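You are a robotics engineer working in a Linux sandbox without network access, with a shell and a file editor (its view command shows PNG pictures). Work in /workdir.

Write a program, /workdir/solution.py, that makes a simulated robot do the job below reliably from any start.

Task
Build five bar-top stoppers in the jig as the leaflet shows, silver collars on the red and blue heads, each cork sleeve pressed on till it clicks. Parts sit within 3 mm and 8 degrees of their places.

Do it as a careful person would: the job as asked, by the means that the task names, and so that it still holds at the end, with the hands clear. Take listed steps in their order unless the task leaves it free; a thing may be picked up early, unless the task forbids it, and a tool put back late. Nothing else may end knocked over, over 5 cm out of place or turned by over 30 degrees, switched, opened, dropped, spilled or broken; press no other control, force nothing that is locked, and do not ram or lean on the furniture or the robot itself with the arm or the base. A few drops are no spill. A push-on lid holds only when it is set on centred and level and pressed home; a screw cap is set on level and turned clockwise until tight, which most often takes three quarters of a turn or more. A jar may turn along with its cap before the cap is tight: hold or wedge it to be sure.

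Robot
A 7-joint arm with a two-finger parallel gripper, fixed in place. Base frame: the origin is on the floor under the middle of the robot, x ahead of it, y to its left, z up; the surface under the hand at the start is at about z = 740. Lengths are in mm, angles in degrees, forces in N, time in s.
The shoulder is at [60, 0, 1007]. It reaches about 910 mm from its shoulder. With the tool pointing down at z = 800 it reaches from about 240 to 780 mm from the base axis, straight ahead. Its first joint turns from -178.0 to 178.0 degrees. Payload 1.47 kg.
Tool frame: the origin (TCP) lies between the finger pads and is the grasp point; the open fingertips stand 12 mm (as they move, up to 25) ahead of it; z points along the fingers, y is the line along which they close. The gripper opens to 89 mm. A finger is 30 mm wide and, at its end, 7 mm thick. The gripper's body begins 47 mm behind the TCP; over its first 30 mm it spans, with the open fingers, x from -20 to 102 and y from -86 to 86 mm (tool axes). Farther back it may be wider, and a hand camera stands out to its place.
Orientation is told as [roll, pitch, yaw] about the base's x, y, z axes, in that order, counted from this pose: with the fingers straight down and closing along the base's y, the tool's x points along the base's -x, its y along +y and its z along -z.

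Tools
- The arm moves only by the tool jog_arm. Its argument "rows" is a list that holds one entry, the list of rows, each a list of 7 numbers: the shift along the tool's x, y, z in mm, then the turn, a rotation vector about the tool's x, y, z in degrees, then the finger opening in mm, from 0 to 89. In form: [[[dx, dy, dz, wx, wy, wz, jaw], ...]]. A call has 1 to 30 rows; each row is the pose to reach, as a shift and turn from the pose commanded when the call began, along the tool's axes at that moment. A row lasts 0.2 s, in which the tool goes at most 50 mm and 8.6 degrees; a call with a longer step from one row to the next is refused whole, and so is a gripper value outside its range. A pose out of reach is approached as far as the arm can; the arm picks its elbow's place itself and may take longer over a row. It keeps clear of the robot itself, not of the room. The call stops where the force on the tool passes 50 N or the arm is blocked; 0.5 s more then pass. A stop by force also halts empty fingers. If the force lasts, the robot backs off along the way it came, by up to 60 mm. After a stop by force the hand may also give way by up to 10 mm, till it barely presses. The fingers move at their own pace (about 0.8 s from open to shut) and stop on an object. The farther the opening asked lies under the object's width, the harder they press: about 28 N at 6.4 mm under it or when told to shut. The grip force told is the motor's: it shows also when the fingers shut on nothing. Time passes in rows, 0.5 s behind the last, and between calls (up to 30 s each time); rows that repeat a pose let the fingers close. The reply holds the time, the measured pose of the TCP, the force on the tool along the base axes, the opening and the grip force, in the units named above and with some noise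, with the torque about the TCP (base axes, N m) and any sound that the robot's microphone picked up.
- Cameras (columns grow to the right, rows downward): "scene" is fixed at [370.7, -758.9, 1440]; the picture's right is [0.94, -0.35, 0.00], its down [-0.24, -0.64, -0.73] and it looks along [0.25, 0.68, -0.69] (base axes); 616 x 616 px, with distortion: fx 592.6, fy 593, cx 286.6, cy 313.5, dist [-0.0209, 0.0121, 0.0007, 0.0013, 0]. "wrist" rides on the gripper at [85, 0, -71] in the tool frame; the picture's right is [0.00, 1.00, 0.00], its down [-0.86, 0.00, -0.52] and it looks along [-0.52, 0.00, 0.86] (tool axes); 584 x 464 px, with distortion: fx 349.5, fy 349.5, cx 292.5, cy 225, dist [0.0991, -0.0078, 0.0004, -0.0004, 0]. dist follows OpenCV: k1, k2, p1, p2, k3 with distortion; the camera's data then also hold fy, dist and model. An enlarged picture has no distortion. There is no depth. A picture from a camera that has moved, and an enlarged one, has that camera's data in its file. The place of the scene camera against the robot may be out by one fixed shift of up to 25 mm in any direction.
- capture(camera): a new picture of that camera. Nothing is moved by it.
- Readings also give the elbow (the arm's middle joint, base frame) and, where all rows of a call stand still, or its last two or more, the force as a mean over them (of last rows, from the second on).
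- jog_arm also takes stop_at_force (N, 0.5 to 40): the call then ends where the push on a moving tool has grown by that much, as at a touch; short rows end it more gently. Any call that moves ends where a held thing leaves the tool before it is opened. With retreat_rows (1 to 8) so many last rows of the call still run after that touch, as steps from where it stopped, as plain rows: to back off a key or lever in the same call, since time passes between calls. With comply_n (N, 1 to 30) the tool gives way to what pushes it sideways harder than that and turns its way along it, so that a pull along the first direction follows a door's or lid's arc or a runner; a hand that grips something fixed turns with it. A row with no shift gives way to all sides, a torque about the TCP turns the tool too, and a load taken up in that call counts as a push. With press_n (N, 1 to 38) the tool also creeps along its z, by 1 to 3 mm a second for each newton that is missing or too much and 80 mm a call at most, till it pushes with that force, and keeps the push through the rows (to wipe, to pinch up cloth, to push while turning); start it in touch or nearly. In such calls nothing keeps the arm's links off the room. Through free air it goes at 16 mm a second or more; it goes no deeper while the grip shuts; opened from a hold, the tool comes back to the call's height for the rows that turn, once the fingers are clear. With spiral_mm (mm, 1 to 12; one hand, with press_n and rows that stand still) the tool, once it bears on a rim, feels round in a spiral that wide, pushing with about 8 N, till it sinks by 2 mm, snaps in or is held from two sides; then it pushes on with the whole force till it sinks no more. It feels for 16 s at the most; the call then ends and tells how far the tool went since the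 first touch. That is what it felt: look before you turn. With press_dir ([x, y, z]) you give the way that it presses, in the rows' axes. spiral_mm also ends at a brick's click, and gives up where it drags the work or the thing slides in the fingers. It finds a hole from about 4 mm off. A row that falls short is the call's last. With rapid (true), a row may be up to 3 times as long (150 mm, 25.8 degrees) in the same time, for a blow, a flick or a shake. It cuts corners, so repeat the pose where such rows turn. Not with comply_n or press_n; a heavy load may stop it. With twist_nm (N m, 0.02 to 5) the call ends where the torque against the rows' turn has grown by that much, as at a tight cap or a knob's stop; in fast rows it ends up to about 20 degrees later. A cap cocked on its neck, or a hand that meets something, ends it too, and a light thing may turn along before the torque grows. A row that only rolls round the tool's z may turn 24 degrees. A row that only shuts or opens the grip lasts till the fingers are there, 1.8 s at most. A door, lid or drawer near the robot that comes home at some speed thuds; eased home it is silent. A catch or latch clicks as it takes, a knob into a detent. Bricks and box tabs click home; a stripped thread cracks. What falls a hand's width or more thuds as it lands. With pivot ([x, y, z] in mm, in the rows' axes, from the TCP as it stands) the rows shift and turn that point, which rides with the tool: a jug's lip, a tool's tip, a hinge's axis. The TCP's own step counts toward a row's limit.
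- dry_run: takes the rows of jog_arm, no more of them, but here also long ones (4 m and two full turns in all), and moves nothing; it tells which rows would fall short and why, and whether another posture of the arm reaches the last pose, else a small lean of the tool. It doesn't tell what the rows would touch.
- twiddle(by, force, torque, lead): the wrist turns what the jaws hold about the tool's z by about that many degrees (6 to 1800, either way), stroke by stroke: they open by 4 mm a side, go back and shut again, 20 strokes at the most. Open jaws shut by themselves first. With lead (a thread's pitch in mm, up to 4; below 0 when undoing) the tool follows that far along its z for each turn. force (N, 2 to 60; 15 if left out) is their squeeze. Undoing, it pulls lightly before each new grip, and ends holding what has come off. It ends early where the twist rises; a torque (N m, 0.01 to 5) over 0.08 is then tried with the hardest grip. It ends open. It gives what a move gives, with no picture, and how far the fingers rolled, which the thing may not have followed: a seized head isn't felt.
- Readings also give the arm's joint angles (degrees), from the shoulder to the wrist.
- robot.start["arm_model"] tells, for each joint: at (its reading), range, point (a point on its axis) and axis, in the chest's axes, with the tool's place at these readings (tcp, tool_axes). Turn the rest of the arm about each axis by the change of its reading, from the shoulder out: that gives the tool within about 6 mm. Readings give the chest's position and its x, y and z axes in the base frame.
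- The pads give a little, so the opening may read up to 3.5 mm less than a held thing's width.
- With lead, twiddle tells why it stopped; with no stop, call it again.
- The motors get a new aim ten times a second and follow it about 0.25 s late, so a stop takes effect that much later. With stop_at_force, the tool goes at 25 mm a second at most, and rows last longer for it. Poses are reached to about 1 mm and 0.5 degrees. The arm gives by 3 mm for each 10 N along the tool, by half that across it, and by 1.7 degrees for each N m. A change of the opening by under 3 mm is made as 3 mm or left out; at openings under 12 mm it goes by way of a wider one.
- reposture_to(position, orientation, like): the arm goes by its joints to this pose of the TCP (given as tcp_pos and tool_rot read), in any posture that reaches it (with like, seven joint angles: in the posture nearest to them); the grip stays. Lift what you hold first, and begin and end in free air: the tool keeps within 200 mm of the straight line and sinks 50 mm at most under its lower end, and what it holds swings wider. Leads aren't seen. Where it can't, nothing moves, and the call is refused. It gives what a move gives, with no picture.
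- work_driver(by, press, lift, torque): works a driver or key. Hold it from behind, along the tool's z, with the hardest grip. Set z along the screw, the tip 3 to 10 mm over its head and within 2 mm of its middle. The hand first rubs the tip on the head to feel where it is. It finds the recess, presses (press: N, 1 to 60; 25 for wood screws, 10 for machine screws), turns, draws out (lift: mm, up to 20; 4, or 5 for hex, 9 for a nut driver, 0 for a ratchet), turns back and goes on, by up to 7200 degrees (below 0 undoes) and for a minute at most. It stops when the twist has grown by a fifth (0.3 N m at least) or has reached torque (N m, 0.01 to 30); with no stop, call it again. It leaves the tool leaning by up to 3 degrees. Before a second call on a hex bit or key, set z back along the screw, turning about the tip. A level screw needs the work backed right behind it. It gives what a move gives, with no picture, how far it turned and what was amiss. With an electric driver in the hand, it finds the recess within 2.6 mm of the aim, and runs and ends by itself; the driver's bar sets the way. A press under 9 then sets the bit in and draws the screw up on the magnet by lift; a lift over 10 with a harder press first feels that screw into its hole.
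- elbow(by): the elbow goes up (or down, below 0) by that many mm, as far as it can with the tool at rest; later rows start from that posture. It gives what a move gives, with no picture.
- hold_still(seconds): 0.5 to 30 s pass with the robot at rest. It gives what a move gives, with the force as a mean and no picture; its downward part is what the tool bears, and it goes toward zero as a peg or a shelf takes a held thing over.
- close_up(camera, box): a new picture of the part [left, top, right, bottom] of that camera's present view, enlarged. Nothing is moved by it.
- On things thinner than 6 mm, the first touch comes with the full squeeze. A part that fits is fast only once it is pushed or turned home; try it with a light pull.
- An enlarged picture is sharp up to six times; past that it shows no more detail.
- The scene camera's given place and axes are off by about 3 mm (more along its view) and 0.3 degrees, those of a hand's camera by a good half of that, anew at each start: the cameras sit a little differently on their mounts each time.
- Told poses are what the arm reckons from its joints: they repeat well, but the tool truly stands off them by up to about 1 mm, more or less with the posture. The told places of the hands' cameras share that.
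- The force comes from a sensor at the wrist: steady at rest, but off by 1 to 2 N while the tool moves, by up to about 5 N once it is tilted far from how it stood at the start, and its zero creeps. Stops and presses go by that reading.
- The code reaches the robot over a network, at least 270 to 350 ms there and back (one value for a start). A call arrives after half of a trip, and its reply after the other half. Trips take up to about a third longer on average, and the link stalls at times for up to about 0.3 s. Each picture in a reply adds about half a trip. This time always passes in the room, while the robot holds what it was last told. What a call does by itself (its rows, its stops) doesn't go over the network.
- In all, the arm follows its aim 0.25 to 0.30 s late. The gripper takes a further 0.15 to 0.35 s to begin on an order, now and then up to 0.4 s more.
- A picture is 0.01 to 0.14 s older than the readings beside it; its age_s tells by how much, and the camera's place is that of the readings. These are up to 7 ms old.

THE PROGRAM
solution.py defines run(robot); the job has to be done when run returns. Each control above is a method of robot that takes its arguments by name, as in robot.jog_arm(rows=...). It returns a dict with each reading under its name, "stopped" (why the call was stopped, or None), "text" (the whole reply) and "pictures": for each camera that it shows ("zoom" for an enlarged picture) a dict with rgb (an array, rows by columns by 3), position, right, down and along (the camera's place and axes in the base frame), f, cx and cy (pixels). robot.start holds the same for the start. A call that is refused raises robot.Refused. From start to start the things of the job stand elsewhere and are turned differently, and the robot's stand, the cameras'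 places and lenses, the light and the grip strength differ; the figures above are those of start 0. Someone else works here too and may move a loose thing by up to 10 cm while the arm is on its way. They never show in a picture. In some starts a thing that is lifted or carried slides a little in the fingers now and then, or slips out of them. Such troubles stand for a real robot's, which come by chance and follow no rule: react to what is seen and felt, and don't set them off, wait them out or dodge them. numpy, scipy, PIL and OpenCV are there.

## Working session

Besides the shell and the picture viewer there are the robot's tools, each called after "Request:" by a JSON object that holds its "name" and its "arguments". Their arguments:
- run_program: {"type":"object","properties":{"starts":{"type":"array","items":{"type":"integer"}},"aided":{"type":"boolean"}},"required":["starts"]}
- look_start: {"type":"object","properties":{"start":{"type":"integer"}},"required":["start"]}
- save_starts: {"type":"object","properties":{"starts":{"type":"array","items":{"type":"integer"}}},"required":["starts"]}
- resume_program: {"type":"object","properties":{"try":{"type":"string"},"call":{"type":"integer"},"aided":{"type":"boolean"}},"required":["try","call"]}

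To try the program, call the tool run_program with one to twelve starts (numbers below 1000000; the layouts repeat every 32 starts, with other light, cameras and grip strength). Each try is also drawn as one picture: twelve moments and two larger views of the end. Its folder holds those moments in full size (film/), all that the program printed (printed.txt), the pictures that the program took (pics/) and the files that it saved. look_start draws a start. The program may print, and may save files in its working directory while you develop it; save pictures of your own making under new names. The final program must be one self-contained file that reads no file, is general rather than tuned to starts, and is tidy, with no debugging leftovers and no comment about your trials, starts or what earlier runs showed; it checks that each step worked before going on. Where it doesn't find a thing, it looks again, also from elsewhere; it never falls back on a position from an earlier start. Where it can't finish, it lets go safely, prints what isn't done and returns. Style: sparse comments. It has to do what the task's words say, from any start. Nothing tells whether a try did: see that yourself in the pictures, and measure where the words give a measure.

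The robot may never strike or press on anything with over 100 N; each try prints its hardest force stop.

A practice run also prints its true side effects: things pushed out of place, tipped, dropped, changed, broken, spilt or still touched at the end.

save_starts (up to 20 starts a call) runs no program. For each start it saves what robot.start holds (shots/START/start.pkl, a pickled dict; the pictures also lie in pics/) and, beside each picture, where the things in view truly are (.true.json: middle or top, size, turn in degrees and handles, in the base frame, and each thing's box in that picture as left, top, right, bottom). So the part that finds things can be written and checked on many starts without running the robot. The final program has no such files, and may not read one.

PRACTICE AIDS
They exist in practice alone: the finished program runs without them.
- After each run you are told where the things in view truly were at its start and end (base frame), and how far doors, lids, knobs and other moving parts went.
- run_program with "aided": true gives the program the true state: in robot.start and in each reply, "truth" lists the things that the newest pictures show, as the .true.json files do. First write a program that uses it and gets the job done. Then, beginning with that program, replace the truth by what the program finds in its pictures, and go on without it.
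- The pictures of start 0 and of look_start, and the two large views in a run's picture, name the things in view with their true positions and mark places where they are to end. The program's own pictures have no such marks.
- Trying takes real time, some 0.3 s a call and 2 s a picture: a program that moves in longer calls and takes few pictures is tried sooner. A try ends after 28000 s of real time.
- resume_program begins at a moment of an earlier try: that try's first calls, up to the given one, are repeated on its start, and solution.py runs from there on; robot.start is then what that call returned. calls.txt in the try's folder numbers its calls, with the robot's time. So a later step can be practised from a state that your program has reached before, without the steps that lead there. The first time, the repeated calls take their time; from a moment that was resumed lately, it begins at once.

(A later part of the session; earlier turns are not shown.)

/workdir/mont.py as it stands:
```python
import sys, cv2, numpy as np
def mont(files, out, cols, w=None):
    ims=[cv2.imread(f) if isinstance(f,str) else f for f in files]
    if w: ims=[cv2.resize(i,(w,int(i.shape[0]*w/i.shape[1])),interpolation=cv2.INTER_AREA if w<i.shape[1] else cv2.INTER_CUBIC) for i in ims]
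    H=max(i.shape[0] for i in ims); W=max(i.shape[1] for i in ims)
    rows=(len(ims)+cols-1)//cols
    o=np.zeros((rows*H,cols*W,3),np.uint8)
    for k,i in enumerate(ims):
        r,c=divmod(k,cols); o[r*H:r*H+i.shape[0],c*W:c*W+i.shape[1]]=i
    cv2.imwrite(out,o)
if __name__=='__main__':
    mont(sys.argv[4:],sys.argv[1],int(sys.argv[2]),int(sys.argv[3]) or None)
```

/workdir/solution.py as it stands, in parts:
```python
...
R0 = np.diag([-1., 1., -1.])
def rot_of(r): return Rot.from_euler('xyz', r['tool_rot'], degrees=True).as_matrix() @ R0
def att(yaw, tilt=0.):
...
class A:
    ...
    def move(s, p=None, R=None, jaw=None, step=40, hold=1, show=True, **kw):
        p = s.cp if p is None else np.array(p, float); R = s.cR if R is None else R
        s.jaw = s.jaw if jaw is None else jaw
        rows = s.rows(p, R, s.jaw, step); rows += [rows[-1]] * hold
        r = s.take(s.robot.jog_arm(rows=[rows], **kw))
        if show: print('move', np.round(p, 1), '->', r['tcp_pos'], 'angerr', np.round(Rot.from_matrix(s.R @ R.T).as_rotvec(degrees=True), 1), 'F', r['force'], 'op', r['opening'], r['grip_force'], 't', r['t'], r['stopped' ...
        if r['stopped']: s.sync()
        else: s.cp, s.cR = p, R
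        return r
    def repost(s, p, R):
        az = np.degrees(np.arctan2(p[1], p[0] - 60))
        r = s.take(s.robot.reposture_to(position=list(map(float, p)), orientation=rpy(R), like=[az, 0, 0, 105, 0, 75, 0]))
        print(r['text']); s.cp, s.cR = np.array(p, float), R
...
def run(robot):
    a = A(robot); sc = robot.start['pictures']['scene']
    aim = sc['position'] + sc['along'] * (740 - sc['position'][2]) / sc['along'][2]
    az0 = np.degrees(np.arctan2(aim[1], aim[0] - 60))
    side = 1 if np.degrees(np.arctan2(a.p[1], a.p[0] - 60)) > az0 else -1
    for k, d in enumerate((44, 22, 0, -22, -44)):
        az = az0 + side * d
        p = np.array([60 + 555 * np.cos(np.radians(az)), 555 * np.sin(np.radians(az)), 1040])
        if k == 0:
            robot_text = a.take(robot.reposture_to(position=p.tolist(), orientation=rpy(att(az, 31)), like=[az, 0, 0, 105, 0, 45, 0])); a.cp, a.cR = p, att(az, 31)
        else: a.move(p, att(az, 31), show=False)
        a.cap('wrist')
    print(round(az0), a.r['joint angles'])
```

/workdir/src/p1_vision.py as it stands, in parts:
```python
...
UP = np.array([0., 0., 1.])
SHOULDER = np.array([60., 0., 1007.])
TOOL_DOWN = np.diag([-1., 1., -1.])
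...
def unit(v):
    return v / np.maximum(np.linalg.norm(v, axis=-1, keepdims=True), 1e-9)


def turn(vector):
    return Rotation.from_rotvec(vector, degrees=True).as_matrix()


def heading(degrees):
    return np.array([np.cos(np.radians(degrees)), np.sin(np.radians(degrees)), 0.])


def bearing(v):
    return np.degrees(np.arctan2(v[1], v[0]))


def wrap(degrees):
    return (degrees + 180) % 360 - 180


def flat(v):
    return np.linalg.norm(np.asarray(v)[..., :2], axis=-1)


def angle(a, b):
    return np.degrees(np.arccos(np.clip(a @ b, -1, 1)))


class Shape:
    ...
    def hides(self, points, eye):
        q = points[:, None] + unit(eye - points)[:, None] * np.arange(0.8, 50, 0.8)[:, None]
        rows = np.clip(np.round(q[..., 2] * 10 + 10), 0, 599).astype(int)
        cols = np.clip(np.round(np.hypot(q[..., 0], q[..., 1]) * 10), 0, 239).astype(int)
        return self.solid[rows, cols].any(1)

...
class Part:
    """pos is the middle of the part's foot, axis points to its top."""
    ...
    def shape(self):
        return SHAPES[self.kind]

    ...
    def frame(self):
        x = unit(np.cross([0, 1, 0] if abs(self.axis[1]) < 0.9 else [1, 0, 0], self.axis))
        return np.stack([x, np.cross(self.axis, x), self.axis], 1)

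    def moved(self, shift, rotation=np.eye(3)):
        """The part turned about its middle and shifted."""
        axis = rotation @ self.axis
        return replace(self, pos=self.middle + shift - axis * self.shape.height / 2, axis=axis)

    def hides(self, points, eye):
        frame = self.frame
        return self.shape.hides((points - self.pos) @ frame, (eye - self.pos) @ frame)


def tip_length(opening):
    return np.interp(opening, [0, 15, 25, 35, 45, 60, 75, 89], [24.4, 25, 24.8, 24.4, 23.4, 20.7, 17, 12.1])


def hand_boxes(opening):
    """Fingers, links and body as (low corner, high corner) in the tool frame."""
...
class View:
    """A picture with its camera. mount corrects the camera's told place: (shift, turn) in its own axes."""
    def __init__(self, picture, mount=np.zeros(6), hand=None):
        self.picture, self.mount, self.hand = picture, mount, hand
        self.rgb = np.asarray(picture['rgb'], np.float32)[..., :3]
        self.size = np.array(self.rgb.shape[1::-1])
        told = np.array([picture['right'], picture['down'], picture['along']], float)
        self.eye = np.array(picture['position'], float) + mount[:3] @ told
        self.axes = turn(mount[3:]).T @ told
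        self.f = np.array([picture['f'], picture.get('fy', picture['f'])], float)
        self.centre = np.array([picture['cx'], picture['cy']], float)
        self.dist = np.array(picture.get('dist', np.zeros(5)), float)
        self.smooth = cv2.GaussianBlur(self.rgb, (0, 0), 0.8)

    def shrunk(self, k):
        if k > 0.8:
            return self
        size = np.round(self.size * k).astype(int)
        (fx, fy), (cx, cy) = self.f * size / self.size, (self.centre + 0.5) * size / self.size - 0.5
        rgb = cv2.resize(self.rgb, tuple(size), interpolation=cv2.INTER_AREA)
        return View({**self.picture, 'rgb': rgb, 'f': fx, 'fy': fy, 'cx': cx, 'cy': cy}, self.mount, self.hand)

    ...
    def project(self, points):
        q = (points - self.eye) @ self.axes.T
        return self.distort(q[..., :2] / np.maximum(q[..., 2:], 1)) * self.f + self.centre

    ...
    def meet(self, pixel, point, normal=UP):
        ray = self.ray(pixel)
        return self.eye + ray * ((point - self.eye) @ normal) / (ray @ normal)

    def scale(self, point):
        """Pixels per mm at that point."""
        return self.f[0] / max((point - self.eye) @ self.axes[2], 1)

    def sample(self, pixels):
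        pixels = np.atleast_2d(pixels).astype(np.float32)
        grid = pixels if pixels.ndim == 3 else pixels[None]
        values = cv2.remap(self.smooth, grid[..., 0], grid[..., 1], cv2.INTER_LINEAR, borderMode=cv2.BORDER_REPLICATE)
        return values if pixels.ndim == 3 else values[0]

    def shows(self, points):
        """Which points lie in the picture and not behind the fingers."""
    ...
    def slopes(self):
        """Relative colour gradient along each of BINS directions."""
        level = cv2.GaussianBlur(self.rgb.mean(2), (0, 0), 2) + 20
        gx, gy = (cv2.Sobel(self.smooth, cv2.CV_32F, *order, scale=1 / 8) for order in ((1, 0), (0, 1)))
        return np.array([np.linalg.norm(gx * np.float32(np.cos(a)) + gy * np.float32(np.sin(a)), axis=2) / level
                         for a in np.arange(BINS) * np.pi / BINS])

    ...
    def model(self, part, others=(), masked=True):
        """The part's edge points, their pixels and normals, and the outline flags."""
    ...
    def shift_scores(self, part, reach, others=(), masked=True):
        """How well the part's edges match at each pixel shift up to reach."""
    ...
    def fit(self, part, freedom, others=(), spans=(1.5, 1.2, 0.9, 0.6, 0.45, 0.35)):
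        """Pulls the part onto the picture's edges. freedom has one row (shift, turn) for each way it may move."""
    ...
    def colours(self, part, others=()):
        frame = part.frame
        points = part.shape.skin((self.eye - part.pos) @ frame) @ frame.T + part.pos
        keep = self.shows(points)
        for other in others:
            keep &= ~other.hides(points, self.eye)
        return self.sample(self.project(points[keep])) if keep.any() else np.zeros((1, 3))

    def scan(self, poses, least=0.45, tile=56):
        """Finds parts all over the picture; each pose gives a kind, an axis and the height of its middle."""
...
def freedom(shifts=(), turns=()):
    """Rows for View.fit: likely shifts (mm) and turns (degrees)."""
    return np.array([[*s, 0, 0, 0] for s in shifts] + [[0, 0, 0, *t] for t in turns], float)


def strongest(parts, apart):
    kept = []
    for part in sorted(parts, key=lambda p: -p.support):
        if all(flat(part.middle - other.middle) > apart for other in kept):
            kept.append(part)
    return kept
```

View /workdir/tmp/a.png

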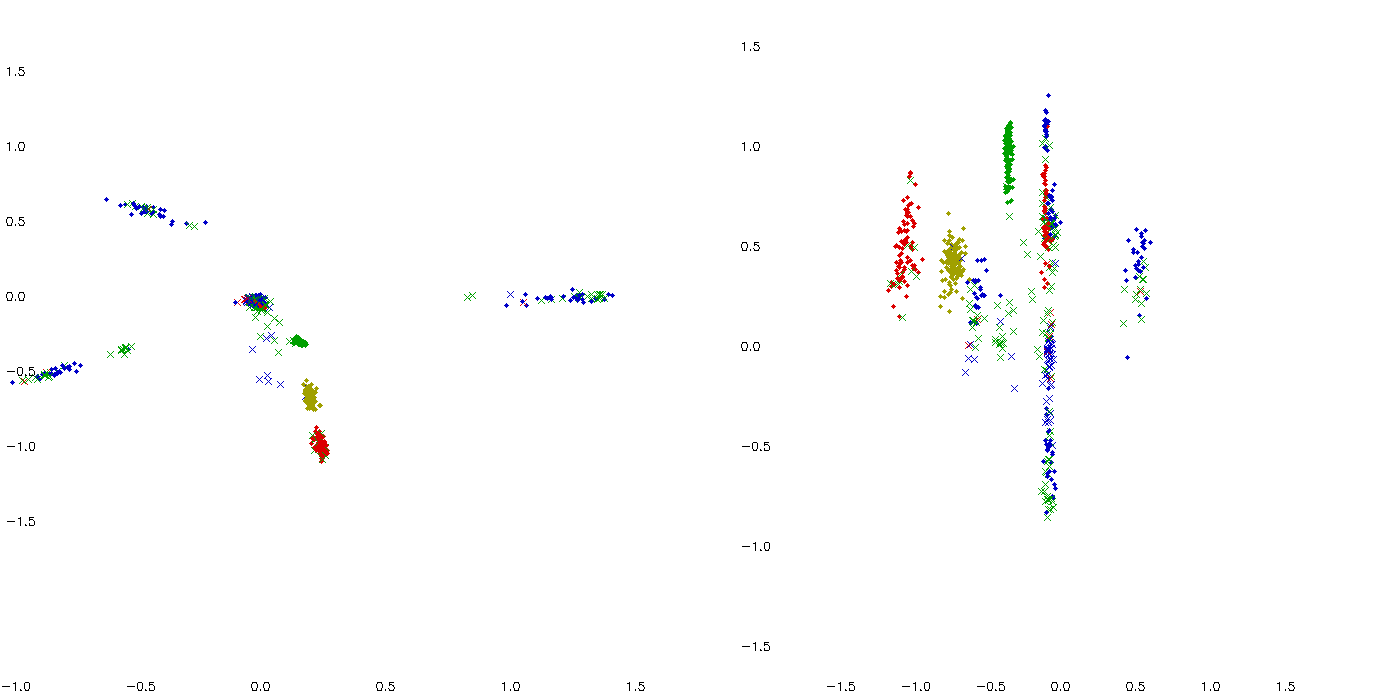

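```bash
cd /workdir; cat > src/p2_arm.py <<'EOF'


def attitude(yaw, tilt=0.):
    """The hand with its camera toward yaw, the fingertips swung by tilt toward the camera's side."""
    return turn([0, 0, yaw + 180]) @ turn([0, tilt, 0]) @ TOOL_DOWN


def azimuth(point):
    return bearing(point - SHOULDER)


def reachable(tcp, rot):
    arm = tcp - 247 * rot[:, 2] - SHOULDER
    along = arm @ rot[:, 2]
    stretch = np.hypot(np.linalg.norm(arm - along * rot[:, 2]) - 76, along)
    return 270 < stretch < 638 and abs(wrap(bearing(np.cross(UP, rot[:, 1])) - azimuth(tcp))) < 125


class Lost(Exception):
    """The held part has left the fingers."""


class Arm:
    def __init__(self, robot):
        self.robot = robot
        self.mount = np.zeros(6)
        self.read(robot.start)
        self.aim, self.aim_rot, self.jaw = self.pos, self.rot, 89.
        self.start_view, self.start_pose = View(robot.start['pictures']['wrist']), (self.pos, self.rot)
        self.width = None

    def read(self, reply):
        self.pos = np.array(reply['tcp_pos'], float)
        self.rot = Rotation.from_euler('xyz', reply['tool_rot'], degrees=True).as_matrix() @ TOOL_DOWN
        self.opening, self.force = reply['opening'], np.array(reply['force'], float)
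        self.clicked = 'click' in reply['text'].lower()
        self.stopped = reply['stopped']

    def row(self, pos, rot):
        rotation = Rotation.from_matrix(self.aim_rot.T @ rot).as_rotvec(degrees=True)
        return [*((pos - self.aim) @ self.aim_rot).tolist(), *rotation.tolist(), float(self.jaw)]

    def go(self, pos=None, rot=None, jaw=None, step=36., rest=1, **options):
        """A straight move. Returns whether it ran to its end; raises Lost if the held part is gone."""
        pos = self.aim if pos is None else np.array(pos, float)
        rot = self.aim_rot if rot is None else rot
        self.jaw = self.jaw if jaw is None else jaw
        start, start_rot = self.aim, self.aim_rot
        rotation = Rotation.from_matrix(rot @ start_rot.T).as_rotvec(degrees=True)
        count = int(np.ceil(max(np.linalg.norm(pos - start) / step, np.linalg.norm(rotation) / 7.5, 1)))
        shares = np.ones(count) if options or count < 2 else np.r_[0.4, np.ones(count - 1), 0.4]
        shares = np.r_[np.cumsum(shares) / shares.sum(), np.ones(rest)]
        for first in range(0, len(shares), 30):
            poses = [(start + s * (pos - start), turn(s * rotation) @ start_rot) for s in shares[first:first + 30]]
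            self.read(self.robot.jog_arm(rows=[[self.row(*pose) for pose in poses]], **options))
            self.settle(*poses[-1])
            if self.width is not None and self.opening < self.width - 4.5:
                self.width = None
                raise Lost
            if self.stopped:
                break
        return not self.stopped

    def settle(self, pos, rot):
        """Keeps the record of the commanded pose true to the readings."""
        slip = Rotation.from_matrix(self.rot @ rot.T).as_rotvec(degrees=True)
        share = 1 if self.stopped or np.linalg.norm(self.pos - pos) > 1.5 or np.linalg.norm(slip) > 0.8 else 0.4
        self.aim, self.aim_rot = pos + share * (self.pos - pos), turn(share * slip) @ rot

    def feel(self, pos, force, step=4.):
        """A slow move that ends at a touch. Returns whether it got through untouched."""
        return self.go(pos, step=step, rest=1, stop_at_force=force)

    def set_jaw(self, jaw):
        self.go(jaw=jaw, rest=2)

    def unwind(self, pos, rot):
        """Goes there in the posture with the elbow up and the wrist in the middle of its range."""
        orientation = Rotation.from_matrix(rot @ TOOL_DOWN).as_euler('xyz', degrees=True).tolist()
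        try:
            self.read(self.robot.reposture_to(position=pos.tolist(), orientation=orientation,
                                              like=[float(azimuth(pos)), 0, 0, 105, 0, 55, 0]))
            self.settle(pos, rot)
        except self.robot.Refused:
            self.go(pos, rot)

    def view(self, picture):
        told = np.array([picture['right'], picture['down'], picture['along']], float)
        pos, rot = self.start_pose
        now = told.T @ self.start_view.axes @ rot
        tcp = np.array(picture['position'], float) - now @ rot.T @ (self.start_view.eye - pos)
        return View(picture, self.mount, (tcp, now, self.opening))

    def look(self):
        return self.view(self.robot.capture(camera='wrist')['pictures']['wrist'])

    def zoom(self, point, radius):
        """An enlarged picture of everything within radius of the point."""
        pos, rot = self.start_pose
        point = pos + rot @ self.rot.T @ (point - self.pos)
        size = self.start_view.size
        half = np.minimum(radius * self.start_view.scale(point) * size / size.min(), size / 2)
        centre = np.clip(self.start_view.project(point), half, size - half)
        box = np.round(np.r_[centre - half, centre + half]).astype(int).tolist()
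        return self.view(self.robot.close_up(camera='wrist', box=box)['pictures']['zoom'])
EOF
cat > src/p3_job.py <<'EOF'


STEPS = ('head', 'collar', 'sleeve')
HEAD_COLOURS = ('black', 'red', 'white', 'blue', 'green')
SILVER_ON = ('red', 'blue')
PITCH, PLATE, TRAY = 58., 14., 4.
# Heights above the nest's floor: where each part comes to rest, and where it first meets its seat.
SEAT = {'head': 0., 'collar': 18., 'sleeve': 26.}
ENTRY = {'head': 6., 'collar': 44., 'sleeve': 44.}
# Width at the grip, height of the grip on the part, and how far below that the fingers may reach.
GRIP = {'head': (9., 31., 11.), 'collar': (26., 4., 2.9), 'sleeve': (20., 13., 8.)}
CRUISE = 80.
OPEN = 89.


class Stuck(Exception):
    """The job can't go on."""


def tint(rgb, grey):
    """Redness, blueness and lightness against the jig's grey plate."""
    c = np.log((rgb + 4) / (grey + 4))
    return np.stack([c[..., 0] - c[..., 1], c[..., 2] - c[..., 1], c.max(-1)], -1)


def colour_of(kind, samples, grey):
    """The colour that most of the samples have, among those in which that kind comes."""
    red, blue, light = tint(samples, grey).T
    neutral = (np.abs(red) < 0.16) & (np.abs(blue) < 0.2)
    tests = {'head': {'red': red > 0.45, 'green': (red < -0.25) & (blue < -0.1), 'blue': (red < -0.1) & (blue > 0.25),
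                      'white': neutral & (light > 0.55), 'black': neutral & (light < 0.25)},
             'collar': {'gold': (blue < -0.45) & (red > 0.05), 'silver': neutral & (light > -0.1)},
             'sleeve': {'cork': (blue < -0.2) & (blue > -0.55) & (red > 0.09) & (red < 0.35)}}[kind]
    name = max(tests, key=lambda n: tests[n].mean())
    return name if tests[name].mean() > 0.6 else None


def swing(a, b):
    """The least rotation that takes direction a to b."""
    return turn(unit(np.cross(a, b)) * angle(a, b))


def lowest(rot, opening):
    """How far the lowest finger corner is below the TCP."""
    return -min(rot[2] @ [x, y, tip_length(opening)] for x in (-15, 15) for y in (-opening / 2, opening / 2))


@dataclass(eq=False)
class Nest:
    pos: np.ndarray
    colour: str
    stack: list

    @property
    def ring(self):
        return Part('nest', self.pos)

    def needs(self, kind):
        return {'head': self.colour, 'collar': 'silver' if self.colour in SILVER_ON else 'gold', 'sleeve': 'cork'}[kind]

    def seat(self, kind):
        """Where the part belongs: in the nest, or on the stem as it stands."""
        base = self.stack[0].pos if self.stack and kind != 'head' else self.pos
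        return Part(kind, [*base[:2], self.pos[2] + SEAT[kind]], colour=self.needs(kind))


class Job:
    def __init__(self, robot):
        self.arm = Arm(robot)
        self.table = 740.
        scene = View(robot.start['pictures']['scene'])
        self.centre = scene.meet(scene.centre, UP * self.table)
        self.back = heading(azimuth(self.centre))
        self.nests, self.loose = [], []
        self.grey = None

    # Moving about

    def behind(self, point):
        return (point - self.centre) @ self.back

    def cruise(self, pos, rot, jaw=None):
        """Goes there over the parts, and keeps in front of what stands behind the jig."""
        arm = self.arm
        rise = pos[2] - lowest(rot, arm.opening) - arm.aim[2] + lowest(arm.aim_rot, arm.opening)
        need = self.table + CRUISE - arm.aim[2] + lowest(arm.aim_rot, arm.opening)
        if need > 3:
            arm.go(arm.aim + UP * max(need, min(rise, need + 40)), step=20, rest=0)
        if flat(pos - arm.aim) > 60:
            if self.behind(arm.aim) > 80 and self.behind(pos) < 1e9:
                arm.go(arm.aim - self.back * (self.behind(arm.aim) - 70), rest=0)
            if self.behind(pos) > 80:
                arm.go(pos - self.back * (self.behind(pos) - 70), rot, jaw, rest=0)
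        if not arm.go(pos, rot, jaw, rest=2):
            raise Stuck(f'the arm was stopped on its way: {arm.stopped}')

    def over(self, point, yaw=None, tilt=0., lift=0.):
        """A pose with the fingertips at cruising height over the point, tilted as far as need be."""
        yaw = azimuth(point) if yaw is None else yaw
        tilt = max(tilt, np.clip((self.behind(point) - 40) / 4, 0, 20))
        for tilt in np.arange(tilt, 41, 2.5):
            rot = attitude(yaw, tilt)
            tcp = point - 25 * rot[:, 2]
            tcp[2] = self.table + CRUISE + lift + lowest(rot, 25)
            if reachable(tcp, rot):
                return tcp, rot
        return None

    # Finding things

    def survey(self, offsets=(44, 22, 0, -22, -44), radius=555.):
        """Pictures from straight above, along an arc over the bench."""
        arm, middle = self.arm, azimuth(self.centre)
        side = 1 if wrap(azimuth(arm.pos) - middle) > 0 else -1
        for k, offset in enumerate(offsets):
            yaw = middle + side * offset
            pos = SHOULDER * [1, 1, 0] + radius * heading(yaw) + UP * (self.table + 300)
            if k == 0 and arm.pos[2] < self.table + 200:
                inward = max(self.behind(arm.aim), 0) * self.back
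                self.cruise(np.r_[(arm.aim - inward)[:2], self.table + 220], arm.aim_rot, OPEN)
            arm.unwind(pos, attitude(yaw, 31))
            yield arm.look()

    def find_jig(self, views):
        """Five rings in a row; returns their places."""
        rings = []
        for view in views:
            for ring in strongest(view.scan([Part('nest', UP * (self.table + PLATE))]), 20):
                rings.append(view.fit(ring, freedom(np.diag([3, 3, 2])), spans=(2, 1.2, 0.8)))
        places = np.array([ring.pos for ring in strongest(rings, 20) if ring.support > 0.55]).reshape(-1, 3)
        best, least = None, 5.
        for a in places:
            for b in places:
                if abs(flat(b - a) - 4 * PITCH) < 12:
                    row = np.linspace(a, b, 5)
                    miss = flat(row[:, None] - places).min(1).max()
                    if miss < least:
                        best, least = row, miss
        return best

    def set_jig(self, row):
        self.centre = row.mean(0)
        self.back = unit(np.cross(row[-1] - row[0], UP))
        self.back *= np.sign(self.back @ (self.centre - SHOULDER))

    def calibrate(self, row):
        """Looks at the rings from several sides, and solves for their places and the camera's mount."""
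        sights, views = [], []
        for turned, tilt in ((-60, 10), (0, 30), (60, 10), (0, 0)):
            pose = self.over(self.centre, bearing(self.back) + turned, tilt, lift=15)
            if pose is None:
                continue
            self.cruise(*pose, OPEN)
            views.append(self.arm.look())
            for k, place in enumerate(row):
                ring = self.match(views[-1], Part('nest', place), 7, freedom(np.diag([3, 3, 3])))
                if ring.support > 0.6:
                    sights.append((views[-1], k, views[-1].axes @ (ring.middle - views[-1].eye)))
        if len(sights) < 8:
            return None, views

        def places(x):
            return x[6:9] + np.outer(np.arange(5) - 2, x[9:12])

        def misses(x):
            out = [x[:3] / 2, x[3:6] / 0.3, [x[11] / 0.05]]
            for view, k, seen in sights:
                miss = turn(x[3:6]).T @ (view.axes @ (places(x)[k] + 3 * UP - view.eye) - x[:3]) - seen
                deep = miss @ unit(seen)
                out += [(miss - deep * unit(seen)) / 0.2, [deep / 1.5]]
            return np.concatenate(out)

        x = least_squares(misses, np.r_[np.zeros(6), self.centre, (row[4] - row[0]) / 4], loss='soft_l1').x
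        self.arm.mount = x[:6]
        return places(x), [View(view.picture, x[:6], view.hand) for view in views]

    def read_marks(self, row, views):
        """Gives each nest the colour of the mark beside it."""
        def median(place, offsets):
            points = place + offsets
            seen = [v.sample(v.project(points)) for v in views
                    if v.shows(points).all() and not Part('nest', place).hides(points, v.eye).any()]
            return np.median(np.concatenate(seen), 0) if seen else np.full(3, np.nan)

        along = np.cross(self.back, UP)
        patch = np.array([a * along + b * self.back for a in (-6, 0, 6) for b in (-1.5, 0, 1.5)])
        self.grey = np.nanmedian([median(place, patch) for place in row], 0)
        typical = {'black': (0, 0, -0.5), 'red': (1.2, 0, 0.6), 'white': (0, -0.05, 1.1), 'blue': (-0.45, 0.55, 0.4),
                   'green': (-0.8, -0.5, 0.3)}
        readings = []
        for side in (-1, 1):
            marks = tint(np.array([median(place, patch + side * 30 * self.back) for place in row]), self.grey)
            cost = np.nan_to_num(np.linalg.norm(marks[:, None] - [typical[c] for c in HEAD_COLOURS], axis=2), nan=1.)
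            order = linear_sum_assignment(cost)[1]
            readings.append((cost[np.arange(5), order].sum(), order.tolist()))
        cost, order = min(readings)
        if cost > 3:
            raise Stuck('the colour marks on the jig could not be read')
        self.nests = [Nest(place, HEAD_COLOURS[k], []) for place, k in zip(row, order)]

    def set_up(self):
        views = []
        for offsets, radius in (((44, 22, 0, -22, -44), 555), ((66, 33, 11, -11, -33, -66), 470)):
            views += self.survey(offsets, radius)
            row = self.find_jig(views)
            if row is not None:
                self.set_jig(row)
                row, close = self.calibrate(row)
            if row is not None:
                self.set_jig(row)
                self.table = self.centre[2] - PLATE
                self.read_marks(row, close)
                for view in views:
                    self.update(View(view.picture, self.arm.mount, view.hand))
                return
        raise Stuck('the jig was not found')

    def match(self, view, part, reach, free, others=()):
        """Fits the part near where it is thought to be, within reach mm."""
        small = view.shrunk(2 / view.scale(part.middle))
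        pixels = int(reach * small.scale(part.middle)) + 1
        scores = small.shift_scores(part, pixels, others)
        shift = np.array(np.unravel_index(scores.argmax(), scores.shape)[::-1]) - pixels
        place = small.meet(small.project(part.middle) + shift, part.middle)
        return view.fit(part.moved(place - part.middle), free, others)

    def built(self):
        return [part for nest in self.nests for part in nest.stack]

    def identify(self, view, guess, free):
        """The fitted part with its colour, or None if it is no loose part."""
        part = view.fit(guess, free, spans=(2, 1.3, 0.9, 0.6))
        part.colour = colour_of(part.kind, view.colours(part), self.grey)
        on_nest = any(flat(part.middle - nest.pos) < 22 for nest in self.nests)
        return part if part.support > 0.62 and part.colour and not on_nest else None

    def update(self, view):
        """Brings the list of loose parts up to date with a picture."""
        poses = [Part(kind, UP * (self.table + (0 if kind == 'collar' else TRAY))) for kind in STEPS]
        guesses = view.scan(poses, least=0.42)
        found = [self.identify(view, guess, freedom(np.diag([3, 3, 2])))
                 for kind in STEPS for guess in strongest([g for g in guesses if g.kind == kind], 8)]
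        found = strongest([part for part in found if part], 18)
        rim = np.array([heading(a) * 25 for a in range(0, 360, 45)])
        unseen = [part for part in self.loose if not view.shows(part.middle + rim).all()
                  and all(flat(part.middle - new.middle) > 18 for new in found)]
        self.loose = found + unseen

    def candidates(self, kind, colour, near):
        parts = [part for part in self.loose if (part.kind, part.colour) == (kind, colour)]
        return sorted(parts, key=lambda part: flat(part.middle - near) + 1500 * max(0.75 - part.support, 0))

    def locate(self, kind, colour, near):
        """Stops over such a part, and returns it with the picture in which it was just seen."""
        for sweep in range(3):
            for _ in range(6):
                parts = self.candidates(kind, colour, near)
                if not parts:
                    break
                pose = self.over(parts[0].middle)
                self.loose.remove(parts[0])
                if pose is None:
                    continue
                self.cruise(*pose, OPEN)
                view = self.arm.look()
                self.update(view)
                near = parts[0].middle
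                seen = self.candidates(kind, colour, near)
                if seen and flat(seen[0].middle - near) < 12:
                    return seen[0], view
            for view in self.survey(radius=555 - 70 * (sweep % 2)):
                self.update(view)
        raise Stuck(f'no {colour} {kind} was found')

    # Choosing how to hold the hand

    def obstacles(self, but=None):
        """Points on everything known to stand on the bench."""
        along = np.cross(self.back, UP)
        points = [self.centre + a * along + b * self.back - UP * z
                  for a in np.arange(-148, 149, 4.) for b in (-37, -20, 0, 15, 31) for z in (0, 6, 12)]
        circle = np.array([heading(a) for a in range(0, 360, 20)])
        points = [np.array(points)]
        for part in self.loose + self.built() + [nest.ring for nest in self.nests]:
            if part is not but:
                rims = np.concatenate([circle * r + UP * z for r, z in part.shape.profile]) @ part.frame.T + part.pos
                points += [rims - UP * drop for drop in range(0, int(part.shape.height), 8)]
        return np.concatenate(points)

    def crowding(self, tcp, rot, opening, points):
        """A cost for how near the hand comes to the points, and the camera to what stands behind the jig."""
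        near = (points[flat(points - tcp) < 190] - tcp) @ rot
        boxes = np.concatenate([hand_boxes(opening), [[[70, -18, -105], [116, 18, -62]]]])
        gaps = np.linalg.norm(np.maximum(np.maximum(boxes[:, :1] - near, near - boxes[:, 1:]), 0), axis=2)
        camera = tcp + rot @ [98, 0, -63]
        wall = np.clip((self.behind(camera) - 90) * 1.9, 12, 118)
        return 3 * max(6 - gaps.min(initial=99), 0) ** 2 + max(self.table + wall - camera[2], 0)

    def clutter(self, view, part, tcp, rot, opening):
        """The share of the fingers' landing places that shows edges of other things."""
        inner = part.shape.radius + 2
        grid = np.array([[x, side * y, tip_length(opening)] for x in np.arange(-17, 18, 1.) for side in (-1, 1)
                         for y in np.arange(inner, opening / 2 + 10, 1.)])
        points = grid @ rot.T + tcp
        points[:, 2] = part.middle[2] - part.shape.height / 2
        outline = cv2.convexHull(np.round(view.model(part, masked=False)[1]).astype(np.int32))
        own = cv2.fillConvexPoly(np.zeros(view.rgb.shape[:2], np.uint8), outline, 1)
        own = cv2.dilate(own, np.ones((9, 9), np.uint8))
        u, v = np.clip(np.round(view.project(points)), 0, view.size - 1).astype(int).T
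        return np.mean((view.slopes[:, v, u].max(0) > 0.035) & (own[v, u] == 0))

    def grip_pose(self, part, rot, width, height, room, offset):
        """The TCP that has the grip point between the pads, the fingers reaching room beyond it."""
        up = part.axis @ rot
        depth = (room - (15 + offset * np.sign(up[0])) * abs(up[0])) / -up[2]
        return part.pos + part.axis * height - rot @ [offset, 0, tip_length(width) - depth]

    def plan_grasp(self, part, view):
        width, height, room = GRIP[part.kind]
        points, plans = self.obstacles(part), []
        for turned in range(-90, 91, 10):
            for tilt in np.arange(0, 36, 2.5):
                rot = swing(UP, part.axis) @ attitude(azimuth(part.pos) + turned, tilt)
                tcp = self.grip_pose(part, rot, width, height, room, -min(0.4 * tilt, 9))
                if not (reachable(tcp, rot) and reachable(tcp + UP * CRUISE, rot)):
                    continue
                for spare in (14, 7):
                    cost = abs(turned) / 30 + tilt / 2 + (14 - spare) / 2
                    if plans and cost > min(plan[0] for plan in plans):
                        continue
                    cost += self.crowding(tcp, rot, width + spare, points)
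                    if part.kind != 'head':
                        cost += 300 * self.clutter(view, part, tcp, rot, width + spare)
                    plans.append((cost, tcp, rot, width + spare))
        return min(plans, key=lambda plan: plan[0])[1:] if plans else None

    # Handling

    def grasp(self, part, view):
        """Takes the part. Returns it in the tool's frame, or None if that didn't work."""
        arm = self.arm
        plan = self.plan_grasp(part, view)
        if plan is None:
            return None
        tcp, rot, opening = plan
        high = self.table + CRUISE + lowest(rot, opening)
        self.cruise(np.r_[tcp[:2], high], rot, opening)
        top = part.pos[2] + part.shape.height
        if not arm.feel(np.r_[tcp[:2], top + 10 + lowest(rot, opening)], 4, step=5):
            return None
        seen = self.match(arm.zoom(part.middle, 38), part, 9, freedom(np.diag([3, 3, 2])))
        if seen.support < 0.5:
            return None
        if abs(seen.pos[2] - self.table) < 1.8:
            seen.pos[2] = self.table
        tcp = tcp + seen.pos - part.pos
        arm.go(np.r_[tcp[:2], arm.aim[2]], rot, rest=0)
        if not arm.feel(tcp, 3.5) and arm.pos[2] > tcp[2] + 1.5:
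            return None
        width = GRIP[part.kind][0]
        arm.set_jaw(max(width - 8, 0))
        if not width - 4.5 < arm.opening < width + 1.5:
            arm.set_jaw(opening)
            return None
        arm.width = width
        self.loose.remove(part)
        return replace(seen, pos=(seen.pos - arm.pos) @ arm.rot, axis=seen.axis @ arm.rot)

    def in_hand(self, held):
        """Measures how the part sits between the fingers now."""
        arm = self.arm
        view = arm.zoom(arm.pos + arm.rot @ held.middle, held.shape.height / 2 + 24)
        tcp, rot, _ = view.hand
        part = replace(held, pos=tcp + rot @ held.pos, axis=rot @ held.axis)
        x, y, z = rot.T
        free = freedom([3 * x, 0.6 * y, 3 * z], [5 * y, 0.5 * x])
        best = self.match(view, part, 3, free)
        if best.support < 0.7:
            tries = [self.match(view, part.moved(slide * z, turn(lean * y)), 9, free)
                     for lean in (-30, -15, 0, 15, 30) for slide in (-3, 3, 9)]
            best = max([best] + tries, key=lambda p: p.support)
        return replace(best, pos=(best.pos - tcp) @ rot, axis=best.axis @ rot) if best.support > 0.4 else held

    def seat_pose(self, held, nest):
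        """The hand's pose with the held part upright in its place."""
        tilt = np.degrees(np.arctan2(held.axis[0], -held.axis[2]))
        goal, opening = nest.seat(held.kind), GRIP[held.kind][0] + 9
        points, plans = self.obstacles(), []
        points = points[flat(points - nest.pos) > 23]
        for turned in range(-90, 91, 15):
            rot = attitude(bearing(self.back) + turned, tilt)
            tcp = goal.pos - rot @ held.pos
            if reachable(tcp, rot) and reachable(tcp + 60 * UP, rot):
                plans.append((abs(turned) / 30 + self.crowding(tcp, rot, opening, points), tcp, rot))
        return min(plans, key=lambda plan: plan[0])[1:] if plans else None

    def insert(self, held, nest):
        arm, kind = self.arm, held.kind
        rise = self.table + CRUISE - nest.seat(kind).pos[2]
        tcp, rot = self.seat_pose(held, nest)
        arm.go(arm.aim + UP * (self.table + CRUISE - (arm.aim + arm.aim_rot @ held.pos)[2]), step=15, rest=0)
        self.cruise(tcp + UP * rise, rot)
        for attempt in range(4):
            held = self.in_hand(held)
            tcp, rot = self.seat_pose(held, nest)
            arm.go(tcp + UP * (ENTRY[kind] - SEAT[kind] + 8), rot, step=15)
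            arm.feel(tcp - UP * 1.0, 6, step=2)
            short = arm.pos[2] - tcp[2]
            if short < (ENTRY[kind] - SEAT[kind] - 4.5 if kind == 'sleeve' else 1.5):
                break
            arm.go(arm.aim + UP * (rise - short), step=10)
        if kind == 'sleeve':
            for _ in range(3):
                arm.go(tcp - UP * 14, step=1.5, stop_at_force=30, rest=1)
                if arm.clicked:
                    break
        self.let_go(GRIP[kind][0] + 9)

    def let_go(self, opening):
        self.arm.width = None
        self.arm.set_jaw(opening)

    def check(self, nest, kind):
        """Looks whether the part sits in its place; returns it if so."""
        goal = nest.seat(kind)
        self.cruise(*self.over(nest.pos, bearing(self.back), 10), OPEN)
        view = self.arm.zoom(goal.middle, 36)
        others = [nest.ring] + nest.stack
        part = self.match(view, goal, 4, freedom(np.diag([2, 2, 2]), [[2, 0, 0], [0, 2, 0]]), others)
        right = colour_of(kind, view.colours(part, others), self.grey) == goal.colour
        good = part.support > 0.5 and np.linalg.norm(part.pos - goal.pos) < 2 and angle(part.axis, UP) < 5
        return part if right and good else None

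    def add(self, nest, kind):
        for _ in range(5):
            part, view = self.locate(kind, nest.needs(kind), nest.pos)
            held = self.grasp(part, view)
            if held is None:
                continue
            self.insert(held, nest)
            part = self.check(nest, kind)
            if part:
                nest.stack.append(part)
                return
            raise Stuck('check failed')
        raise Stuck(f'the {kind} for the {nest.colour} stopper could not be fitted')


def run(robot):
    job = Job(robot)
    try:
        job.set_up()
        for kind in STEPS:
            for nest in job.nests:
                job.add(nest, kind)
    except (Stuck, Lost) as trouble:
        print('Not done:', repr(trouble))
    job.let_go(job.arm.opening + 9 if job.arm.opening < 80 else OPEN)
    job.arm.go(job.arm.aim + 100 * UP)
    job.arm.look()
EOF
cat > src/dev.py <<'EOF'


# ---- development trace ----
import time as _time
np.set_printoptions(precision=2, suppress=True, linewidth=220)
_N = [0]
class _Spy:
    def __init__(s, r): s._r = r; s.start = r.start; s.Refused = r.Refused
    def __getattr__(s, name):
        def call(**kw):
            r = getattr(s._r, name)(**kw); _N[0] += 1
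            if 'tcp_pos' in r:
                extra = {k: v for k, v in kw.items() if k not in ('rows', 'position', 'orientation', 'like')}
                known = ('stopped', 'text', 't', 'tcp_pos', 'tool_rot', 'force', 'wrist_torque', 'opening', 'grip_force', 'joint angles', 'elbow', "joints allow a turn about the tool's z of", 'chest position', 'chest axes', 'truth', 'pictures')
                _LOG.write(f"  [{_N[0]}] t{r['t']} {name[:4]} {extra or ''} p{r['tcp_pos']} r{r['tool_rot']} F{r['force']} o{r['opening']} g{r['grip_force']} j{np.round(r['joint angles']).astype(int).tolist()} {(r['stopped'] or '')[:110]} {({k: v for k, v in r.items() if k not in known}) or ''}\n")
            else: _LOG.write(f"  [{_N[0]}] {name} {r['text'][:150] if name == 'dry_run' else ''}\n")
            return r
        return call
def _show(x):
    if isinstance(x, Part): return f"<{x.kind} {x.colour} {x.pos} ax{x.axis} s{x.support:.2f}>"
    if isinstance(x, Nest): return f"<nest {x.colour} {x.pos}>"
    if isinstance(x, View): return 'view'
    if isinstance(x, np.ndarray) and x.shape == (3, 3): return f"<yaw {bearing(np.cross(UP, x[:, 1])):.0f} tilt {np.degrees(np.arcsin(x[2, 0])):.1f}>"
    if isinstance(x, (tuple, list)): return '(' + ', '.join(map(_show, x)) + ')'
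    return str(x).replace('\n', '')
def _trace(name):
    f = getattr(Job, name, None)
    if f is None: return
    def g(self, *a, **k):
        try: r = f(self, *a, **k)
        except Exception as e:
            _LOG.write(f"{name} {_show(a)} !! {e!r}\n"); raise
        _LOG.write(f"{name} {_show(a)} -> {_show(r)}\n")
        if name == 'set_up': _LOG.write(f"mount {self.arm.mount} grey {self.grey} nests {_show(self.nests)}\nloose {_show(self.loose)}\n")
        return r
    setattr(Job, name, g)
for _n in 'set_up locate plan_grasp grasp in_hand seat_pose check insert press add inspect put_down plan_put_down stand_up'.split(): _trace(_n)
_match = Job.match
def _m(self, view, part, *a, **k):
    r = _match(self, view, part, *a, **k)
    if part.kind != 'nest': _LOG.write(f"    match@{_N[0]} {_show(r)} d{r.pos - part.pos}\n")
    return r
Job.match = _m
_run = run
def run(robot):
    global _LOG
    _LOG = open('trace.txt', 'w', buffering=1)
    _run(_Spy(robot))
EOF
cat > build.sh <<'EOF'
#!/bin/bash
cd /workdir; cat src/p1_vision.py src/p2_arm.py src/p3_job.py "$@" > solution.py; python3 -c "import solution"
EOF
chmod +x build.sh; ./build.sh src/dev.py
```

```text
(no output)
```

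Request:
{"name": "run_program", "arguments": {"starts": [0]}}

```text
start 0: the program ran to its end; ended at 102 s after 50 calls; force stops 0; side effects: none; picture: runs/006_start0/film.png
truly, at the start (base frame, mm): stopper head middle [667.0, 296.0, 766.0], turned -67.0 degrees; stopper collar middle [517.0, -76.0, 744.0], turned -47.0 degrees; stopper head middle [638.0, 181.0, 766.0], turned -67.0 degrees; stopper collar middle [762.0, -116.0, 744.0], turned 36.0 degrees; stopper head middle [589.0, 295.0, 766.0], turned -67.0 degrees; stopper collar middle [781.0, -7.0, 744.0], turned 73.0 degrees; stopper head middle [692.0, 237.0, 766.0], turned -67.0 degrees; stopper collar middle [737.0, -59.0, 744.0], turned 133.0 degrees; stopper head middle [613.0, 238.0, 766.0], turned -67.0 degrees; stopper collar middle [721.0, 0.0, 744.0], turned -89.0 degrees; cork sleeve middle [489.0, -371.0, 756.0], turned -77.0 degrees; cork sleeve middle [502.0, -432.0, 756.0], turned -77.0 degrees; cork sleeve middle [516.0, -492.0, 756.0], turned -77.0 degrees; cork sleeve middle [565.0, -385.0, 756.0], turned -77.0 degrees; cork sleeve middle [580.0, -447.0, 756.0], turned -77.0 degrees; head tray middle [646.0, 252.0, 747.0], turned -67.0 degrees
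truly, at the end (base frame, mm): stopper head middle [667.0, 296.0, 766.0], turned -67.0 degrees; stopper collar middle [517.0, -76.0, 744.0], turned -47.0 degrees; stopper head middle [638.0, 181.0, 766.0], turned -67.0 degrees; stopper collar middle [762.0, -116.0, 744.0], turned 36.0 degrees; stopper head middle [589.0, 295.0, 766.0], turned -67.0 degrees; stopper collar middle [781.0, -7.0, 744.0], turned 73.0 degrees; stopper head middle [692.0, 237.0, 766.0], turned -67.0 degrees; stopper collar middle [737.0, -59.0, 744.0], turned 133.0 degrees; stopper head middle [533.0, -80.0, 756.0], turned -75.0 degrees; stopper collar middle [721.0, 0.0, 744.0], turned -89.0 degrees; cork sleeve middle [489.0, -371.0, 756.0], turned -77.0 degrees; cork sleeve middle [502.0, -432.0, 756.0], turned -77.0 degrees; cork sleeve middle [516.0, -492.0, 756.0], turned -77.0 degrees; cork sleeve middle [565.0, -385.0, 756.0], turned -77.0 degrees; cork sleeve middle [580.0, -447.0, 756.0], turned -77.0 degrees; sleeve tray middle [537.0, -424.0, 747.0], turned -77.0 degrees
Not done: Stuck('check failed')
```

```bash
cd /workdir; cut -c1-260 runs/006_start0/trace.txt | grep -v '^loose' | tail -n +18; ls runs/006_start0/pics/*.png | tail -5 | xargs python3 mont.py tmp/a.png 3 500
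```

```text
  [18] capture 
set_up () -> None
mount [ 0.94 -1.36  0.12  0.1  -0.06 -0.13] grey [56.68 53.37 48.57] nests (<nest green [ 634.59 -196.9   753.87]>, <nest blue [ 634.63 -138.89  753.87]>, <nest white [634.67 -80.87 753.88]>, <nest red [634.71 -22.85 753.88]>, <nest black [634.74  35.17 753.88
  [19] t41.2 jog_  p[613.5, 237.5, 844.6] r[0.1, 0.0, -156.9] F[0.2, -0.3, 0.2] o89.0 g0.0 j[-12, 42, 46, 91, -34, 61, 20]  {'mean force': [0.26, 0.0, 0.28]}
  [20] capture 
locate (head, green, [ 634.59 -196.9   753.87]) -> (<head green [612.79 236.56 742.86] ax[0. 0. 1.] s0.68>, view)
plan_grasp (<head green [612.79 236.56 742.86] ax[0. 0. 1.] s0.68>, view) -> ([612.79 236.56 787.62], <yaw 23 tilt 0.0>, 23.0)
  [21] t43.7 jog_  p[613.6, 236.3, 844.8] r[0.1, 0.1, -156.9] F[0.3, -0.1, 0.4] o23.0 g0.0 j[-12, 42, 46, 91, -34, 61, 20]  {'mean force': [0.3, -0.2, 0.36]}
  [22] t45.9 jog_ {'stop_at_force': 4} p[612.6, 236.4, 821.2] r[0.1, 0.0, -156.9] F[-0.2, 0.1, 0.3] o23.0 g0.1 j[-12, 44, 45, 92, -35, 59, 21]  
  [23] close_up 
    match@23 <head green [612.76 236.34 743.31] ax[0. 0. 1.] s0.80> d[-0.03 -0.22  0.44]
  [24] t47.7 jog_  p[612.7, 236.4, 821.4] r[0.1, 0.1, -156.9] F[0.0, 0.0, 0.3] o23.0 g0.1 j[-12, 44, 45, 92, -35, 59, 21]  
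  [25] t50.7 jog_ {'stop_at_force': 3.5} p[612.6, 236.7, 788.0] r[0.1, 0.0, -156.9] F[0.4, 0.2, 0.3] o23.0 g0.1 j[-10, 47, 42, 93, -37, 55, 22]  
  [26] t52.9 jog_  p[612.6, 236.8, 788.2] r[0.1, 0.1, -156.9] F[0.3, 0.1, 0.3] o9.0 g27.8 j[-10, 47, 42, 93, -37, 55, 22]  {'mean force': [0.34, 0.07, 0.24]}
grasp (<head green [612.79 236.56 742.86] ax[0. 0. 1.] s0.68>, view) -> <head green [-0.11  0.41 44.9 ] ax[ 0.  0. -1.] s0.80>
seat_pose (<head green [-0.11  0.41 44.9 ] ax[ 0.  0. -1.] s0.80>, <nest green [ 634.59 -196.9   753.87]>) -> ([ 634.62 -196.5   798.77], <yaw -0 tilt 0.1>)
  [27] t55.3 jog_  p[612.4, 236.2, 865.0] r[0.1, 0.1, -156.9] F[0.5, 0.2, 0.1] o9.0 g28.2 j[-13, 41, 48, 91, -32, 63, 19]  
  [28] t59.5 jog_  p[635.8, -196.8, 863.3] r[-0.2, 0.0, 180.0] F[0.1, 0.2, 0.1] o9.0 g28.0 j[-48, 38, 38, 89, -25, 62, -4]  {'mean force': [0.25, 0.02, -0.17]}
  [29] close_up 
    match@29 <head green [ 635.85 -196.76  819.18] ax[ 0.01 -0.    1.  ] s0.88> d[-0.45  0.69  0.4 ]
in_hand (<head green [-0.11  0.41 44.9 ] ax[ 0.  0. -1.] s0.80>) -> <head green [-0.56 -0.28 44.49] ax[ 0.01  0.   -1.  ] s0.88>
seat_pose (<head green [-0.56 -0.28 44.49] ax[ 0.01  0.   -1.  ] s0.88>, <nest green [ 634.59 -196.9   753.87]>) -> ([ 634.63 -197.19  798.37], <yaw -0 tilt 0.7>)
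  [30] t62.5 jog_  p[634.8, -197.1, 812.6] r[0.0, 0.7, -180.0] F[0.8, -0.2, 0.0] o9.0 g27.5 j[-48, 42, 37, 92, -29, 55, -2]  
  [31] t65.2 jog_ {'stop_at_force': 6} p[634.8, -197.4, 802.4] r[0.0, 0.7, -179.9] F[0.2, 0.0, 0.2] o9.0 g27.4 j[-48, 43, 36, 92, -30, 54, -1] stopped in row 9: the force on the tool changed by as much as was asked; the commanded pose now lies on the ro {'stop
  [32] t68.0 jog_  p[634.8, -197.1, 864.6] r[0.0, 0.7, -179.9] F[-0.1, -0.2, 0.2] o9.0 g27.7 j[-49, 38, 38, 90, -26, 60, -4]  
  [33] close_up 
    match@33 <head green [ 635.21 -197.6   819.92] ax[-0.  0.  1.] s0.90> d[ 0.01 -0.01 -0.01]
in_hand (<head green [-0.56 -0.28 44.49] ax[ 0.01  0.   -1.  ] s0.88>) -> <head green [-0.55 -0.27 44.51] ax[ 0.01 -0.   -1.  ] s0.90>
seat_pose (<head green [-0.55 -0.27 44.51] ax[ 0.01 -0.   -1.  ] s0.90>, <nest green [ 634.59 -196.9   753.87]>) -> ([ 634.63 -197.18  798.38], <yaw -0 tilt 0.7>)
  [34] t70.8 jog_  p[634.3, -197.2, 812.0] r[0.0, 0.7, -179.9] F[0.4, 0.1, 0.2] o9.0 g27.4 j[-47, 42, 35, 92, -28, 54, -2]  
  [35] t73.4 jog_ {'stop_at_force': 6} p[634.7, -197.3, 802.1] r[0.0, 0.7, -179.9] F[0.5, 0.2, 0.5] o9.0 g28.1 j[-47, 43, 35, 92, -28, 54, -2] stopped in row 8: the force on the tool changed by as much as was asked; the commanded pose now lies on the ro {'stop
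  [36] t76.2 jog_  p[635.0, -196.9, 864.6] r[0.0, 0.7, -179.9] F[0.3, 0.0, -0.1] o9.0 g28.3 j[-48, 37, 37, 90, -24, 60, -4]  
  [37] close_up 
    match@37 <head green [ 635.7  -197.34  820.29] ax[-0.  0.  1.] s0.92> d[-0.03 -0.03 -0.02]
in_hand (<head green [-0.55 -0.27 44.51] ax[ 0.01 -0.   -1.  ] s0.90>) -> <head green [-0.58 -0.24 44.53] ax[ 0.01 -0.   -1.  ] s0.92>
seat_pose (<head green [-0.58 -0.24 44.53] ax[ 0.01 -0.   -1.  ] s0.92>, <nest green [ 634.59 -196.9   753.87]>) -> ([ 634.64 -197.14  798.4 ], <yaw -0 tilt 0.7>)
  [38] t79.0 jog_  p[634.6, -197.0, 812.3] r[0.0, 0.7, -179.9] F[0.0, -0.1, 0.1] o9.0 g27.8 j[-46, 41, 34, 92, -27, 54, -3]  
  [39] t81.6 jog_ {'stop_at_force': 6} p[634.5, -197.1, 802.1] r[0.0, 0.7, -179.9] F[0.2, 0.1, 0.2] o9.0 g28.0 j[-46, 42, 33, 92, -27, 53, -3] stopped in row 8: the force on the tool changed by as much as was asked; the commanded pose now lies on the ro {'stop
  [40] t84.5 jog_  p[635.0, -197.8, 864.5] r[0.0, 0.7, -179.9] F[0.4, 0.1, -0.1] o9.0 g27.8 j[-46, 37, 35, 90, -23, 60, -5]  
  [41] close_up 
    match@41 <head green [ 635.73 -198.21  819.94] ax[0.   0.01 1.  ] s0.93> d[-0.08 -0.06 -0.04]
in_hand (<head green [-0.58 -0.24 44.53] ax[ 0.01 -0.   -1.  ] s0.92>) -> <head green [-0.66 -0.19 44.57] ax[ 0.01 -0.01 -1.  ] s0.93>
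seat_pose (<head green [-0.66 -0.19 44.57] ax[ 0.01 -0.01 -1.  ] s0.93>, <nest green [ 634.59 -196.9   753.87]>) -> ([ 634.59 -197.09  798.45], <yaw -0 tilt 0.9>)
  [42] t87.2 jog_  p[634.7, -197.0, 811.9] r[0.0, 0.8, 179.5] F[0.3, 0.0, 0.2] o9.0 g28.6 j[-45, 41, 33, 92, -26, 54, -3]  
  [43] t90.0 jog_ {'stop_at_force': 6} p[634.4, -196.7, 802.0] r[0.0, 0.7, 179.6] F[0.0, 0.1, 0.5] o9.0 g27.4 j[-45, 42, 32, 93, -26, 52, -3] stopped in row 9: the force on the tool changed by as much as was asked; the commanded pose now lies on the ro {'stopp
  [44] t92.8 jog_  p[634.9, -197.1, 864.7] r[0.0, 0.8, 179.6] F[0.4, 0.1, -0.3] o9.0 g27.9 j[-45, 36, 34, 90, -22, 60, -5]  
  [45] t94.8 jog_  p[634.8, -197.1, 864.4] r[0.0, 0.8, 179.6] F[0.3, 0.2, 0.0] o17.9 g0.2 j[-45, 36, 34, 90, -22, 60, -5]  {'mean force': [0.29, 0.14, -0.07]}
insert (<head green [-0.11  0.41 44.9 ] ax[ 0.  0. -1.] s0.80>, <nest green [ 634.59 -196.9   753.87]>) -> None
  [46] t96.8 jog_  p[630.1, -197.0, 846.7] r[0.0, 9.8, -180.0] F[0.5, 0.1, 0.6] o88.3 g0.0 j[-51, 32, 35, 103, -22, 42, -6]  {'mean force': [0.46, 0.08, 0.64]}
  [47] close_up 
    match@47 <head green [ 638.95 -193.15  756.71] ax[-0.01  0.01  1.  ] s0.48> d[4.36 3.76 2.84]
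check (<nest green [ 634.59 -196.9   753.87]>, head) -> None
add (<nest green [ 634.59 -196.9   753.87]>, head) !! Stuck('check failed')
  [48] t99.0 jog_  p[630.1, -197.0, 846.7] r[0.0, 9.8, -180.0] F[0.7, 0.0, 0.7] o88.3 g0.1 j[-51, 32, 35, 103, -22, 42, -6]  {'mean force': [0.53, -0.02, 0.64]}
  [49] t101.0 jog_  p[629.9, -196.3, 946.9] r[0.0, 9.8, -179.9] F[0.4, 0.0, 0.5] o88.3 g0.0 j[-54, 25, 41, 97, -16, 55, -10]  
  [50] capture 
```

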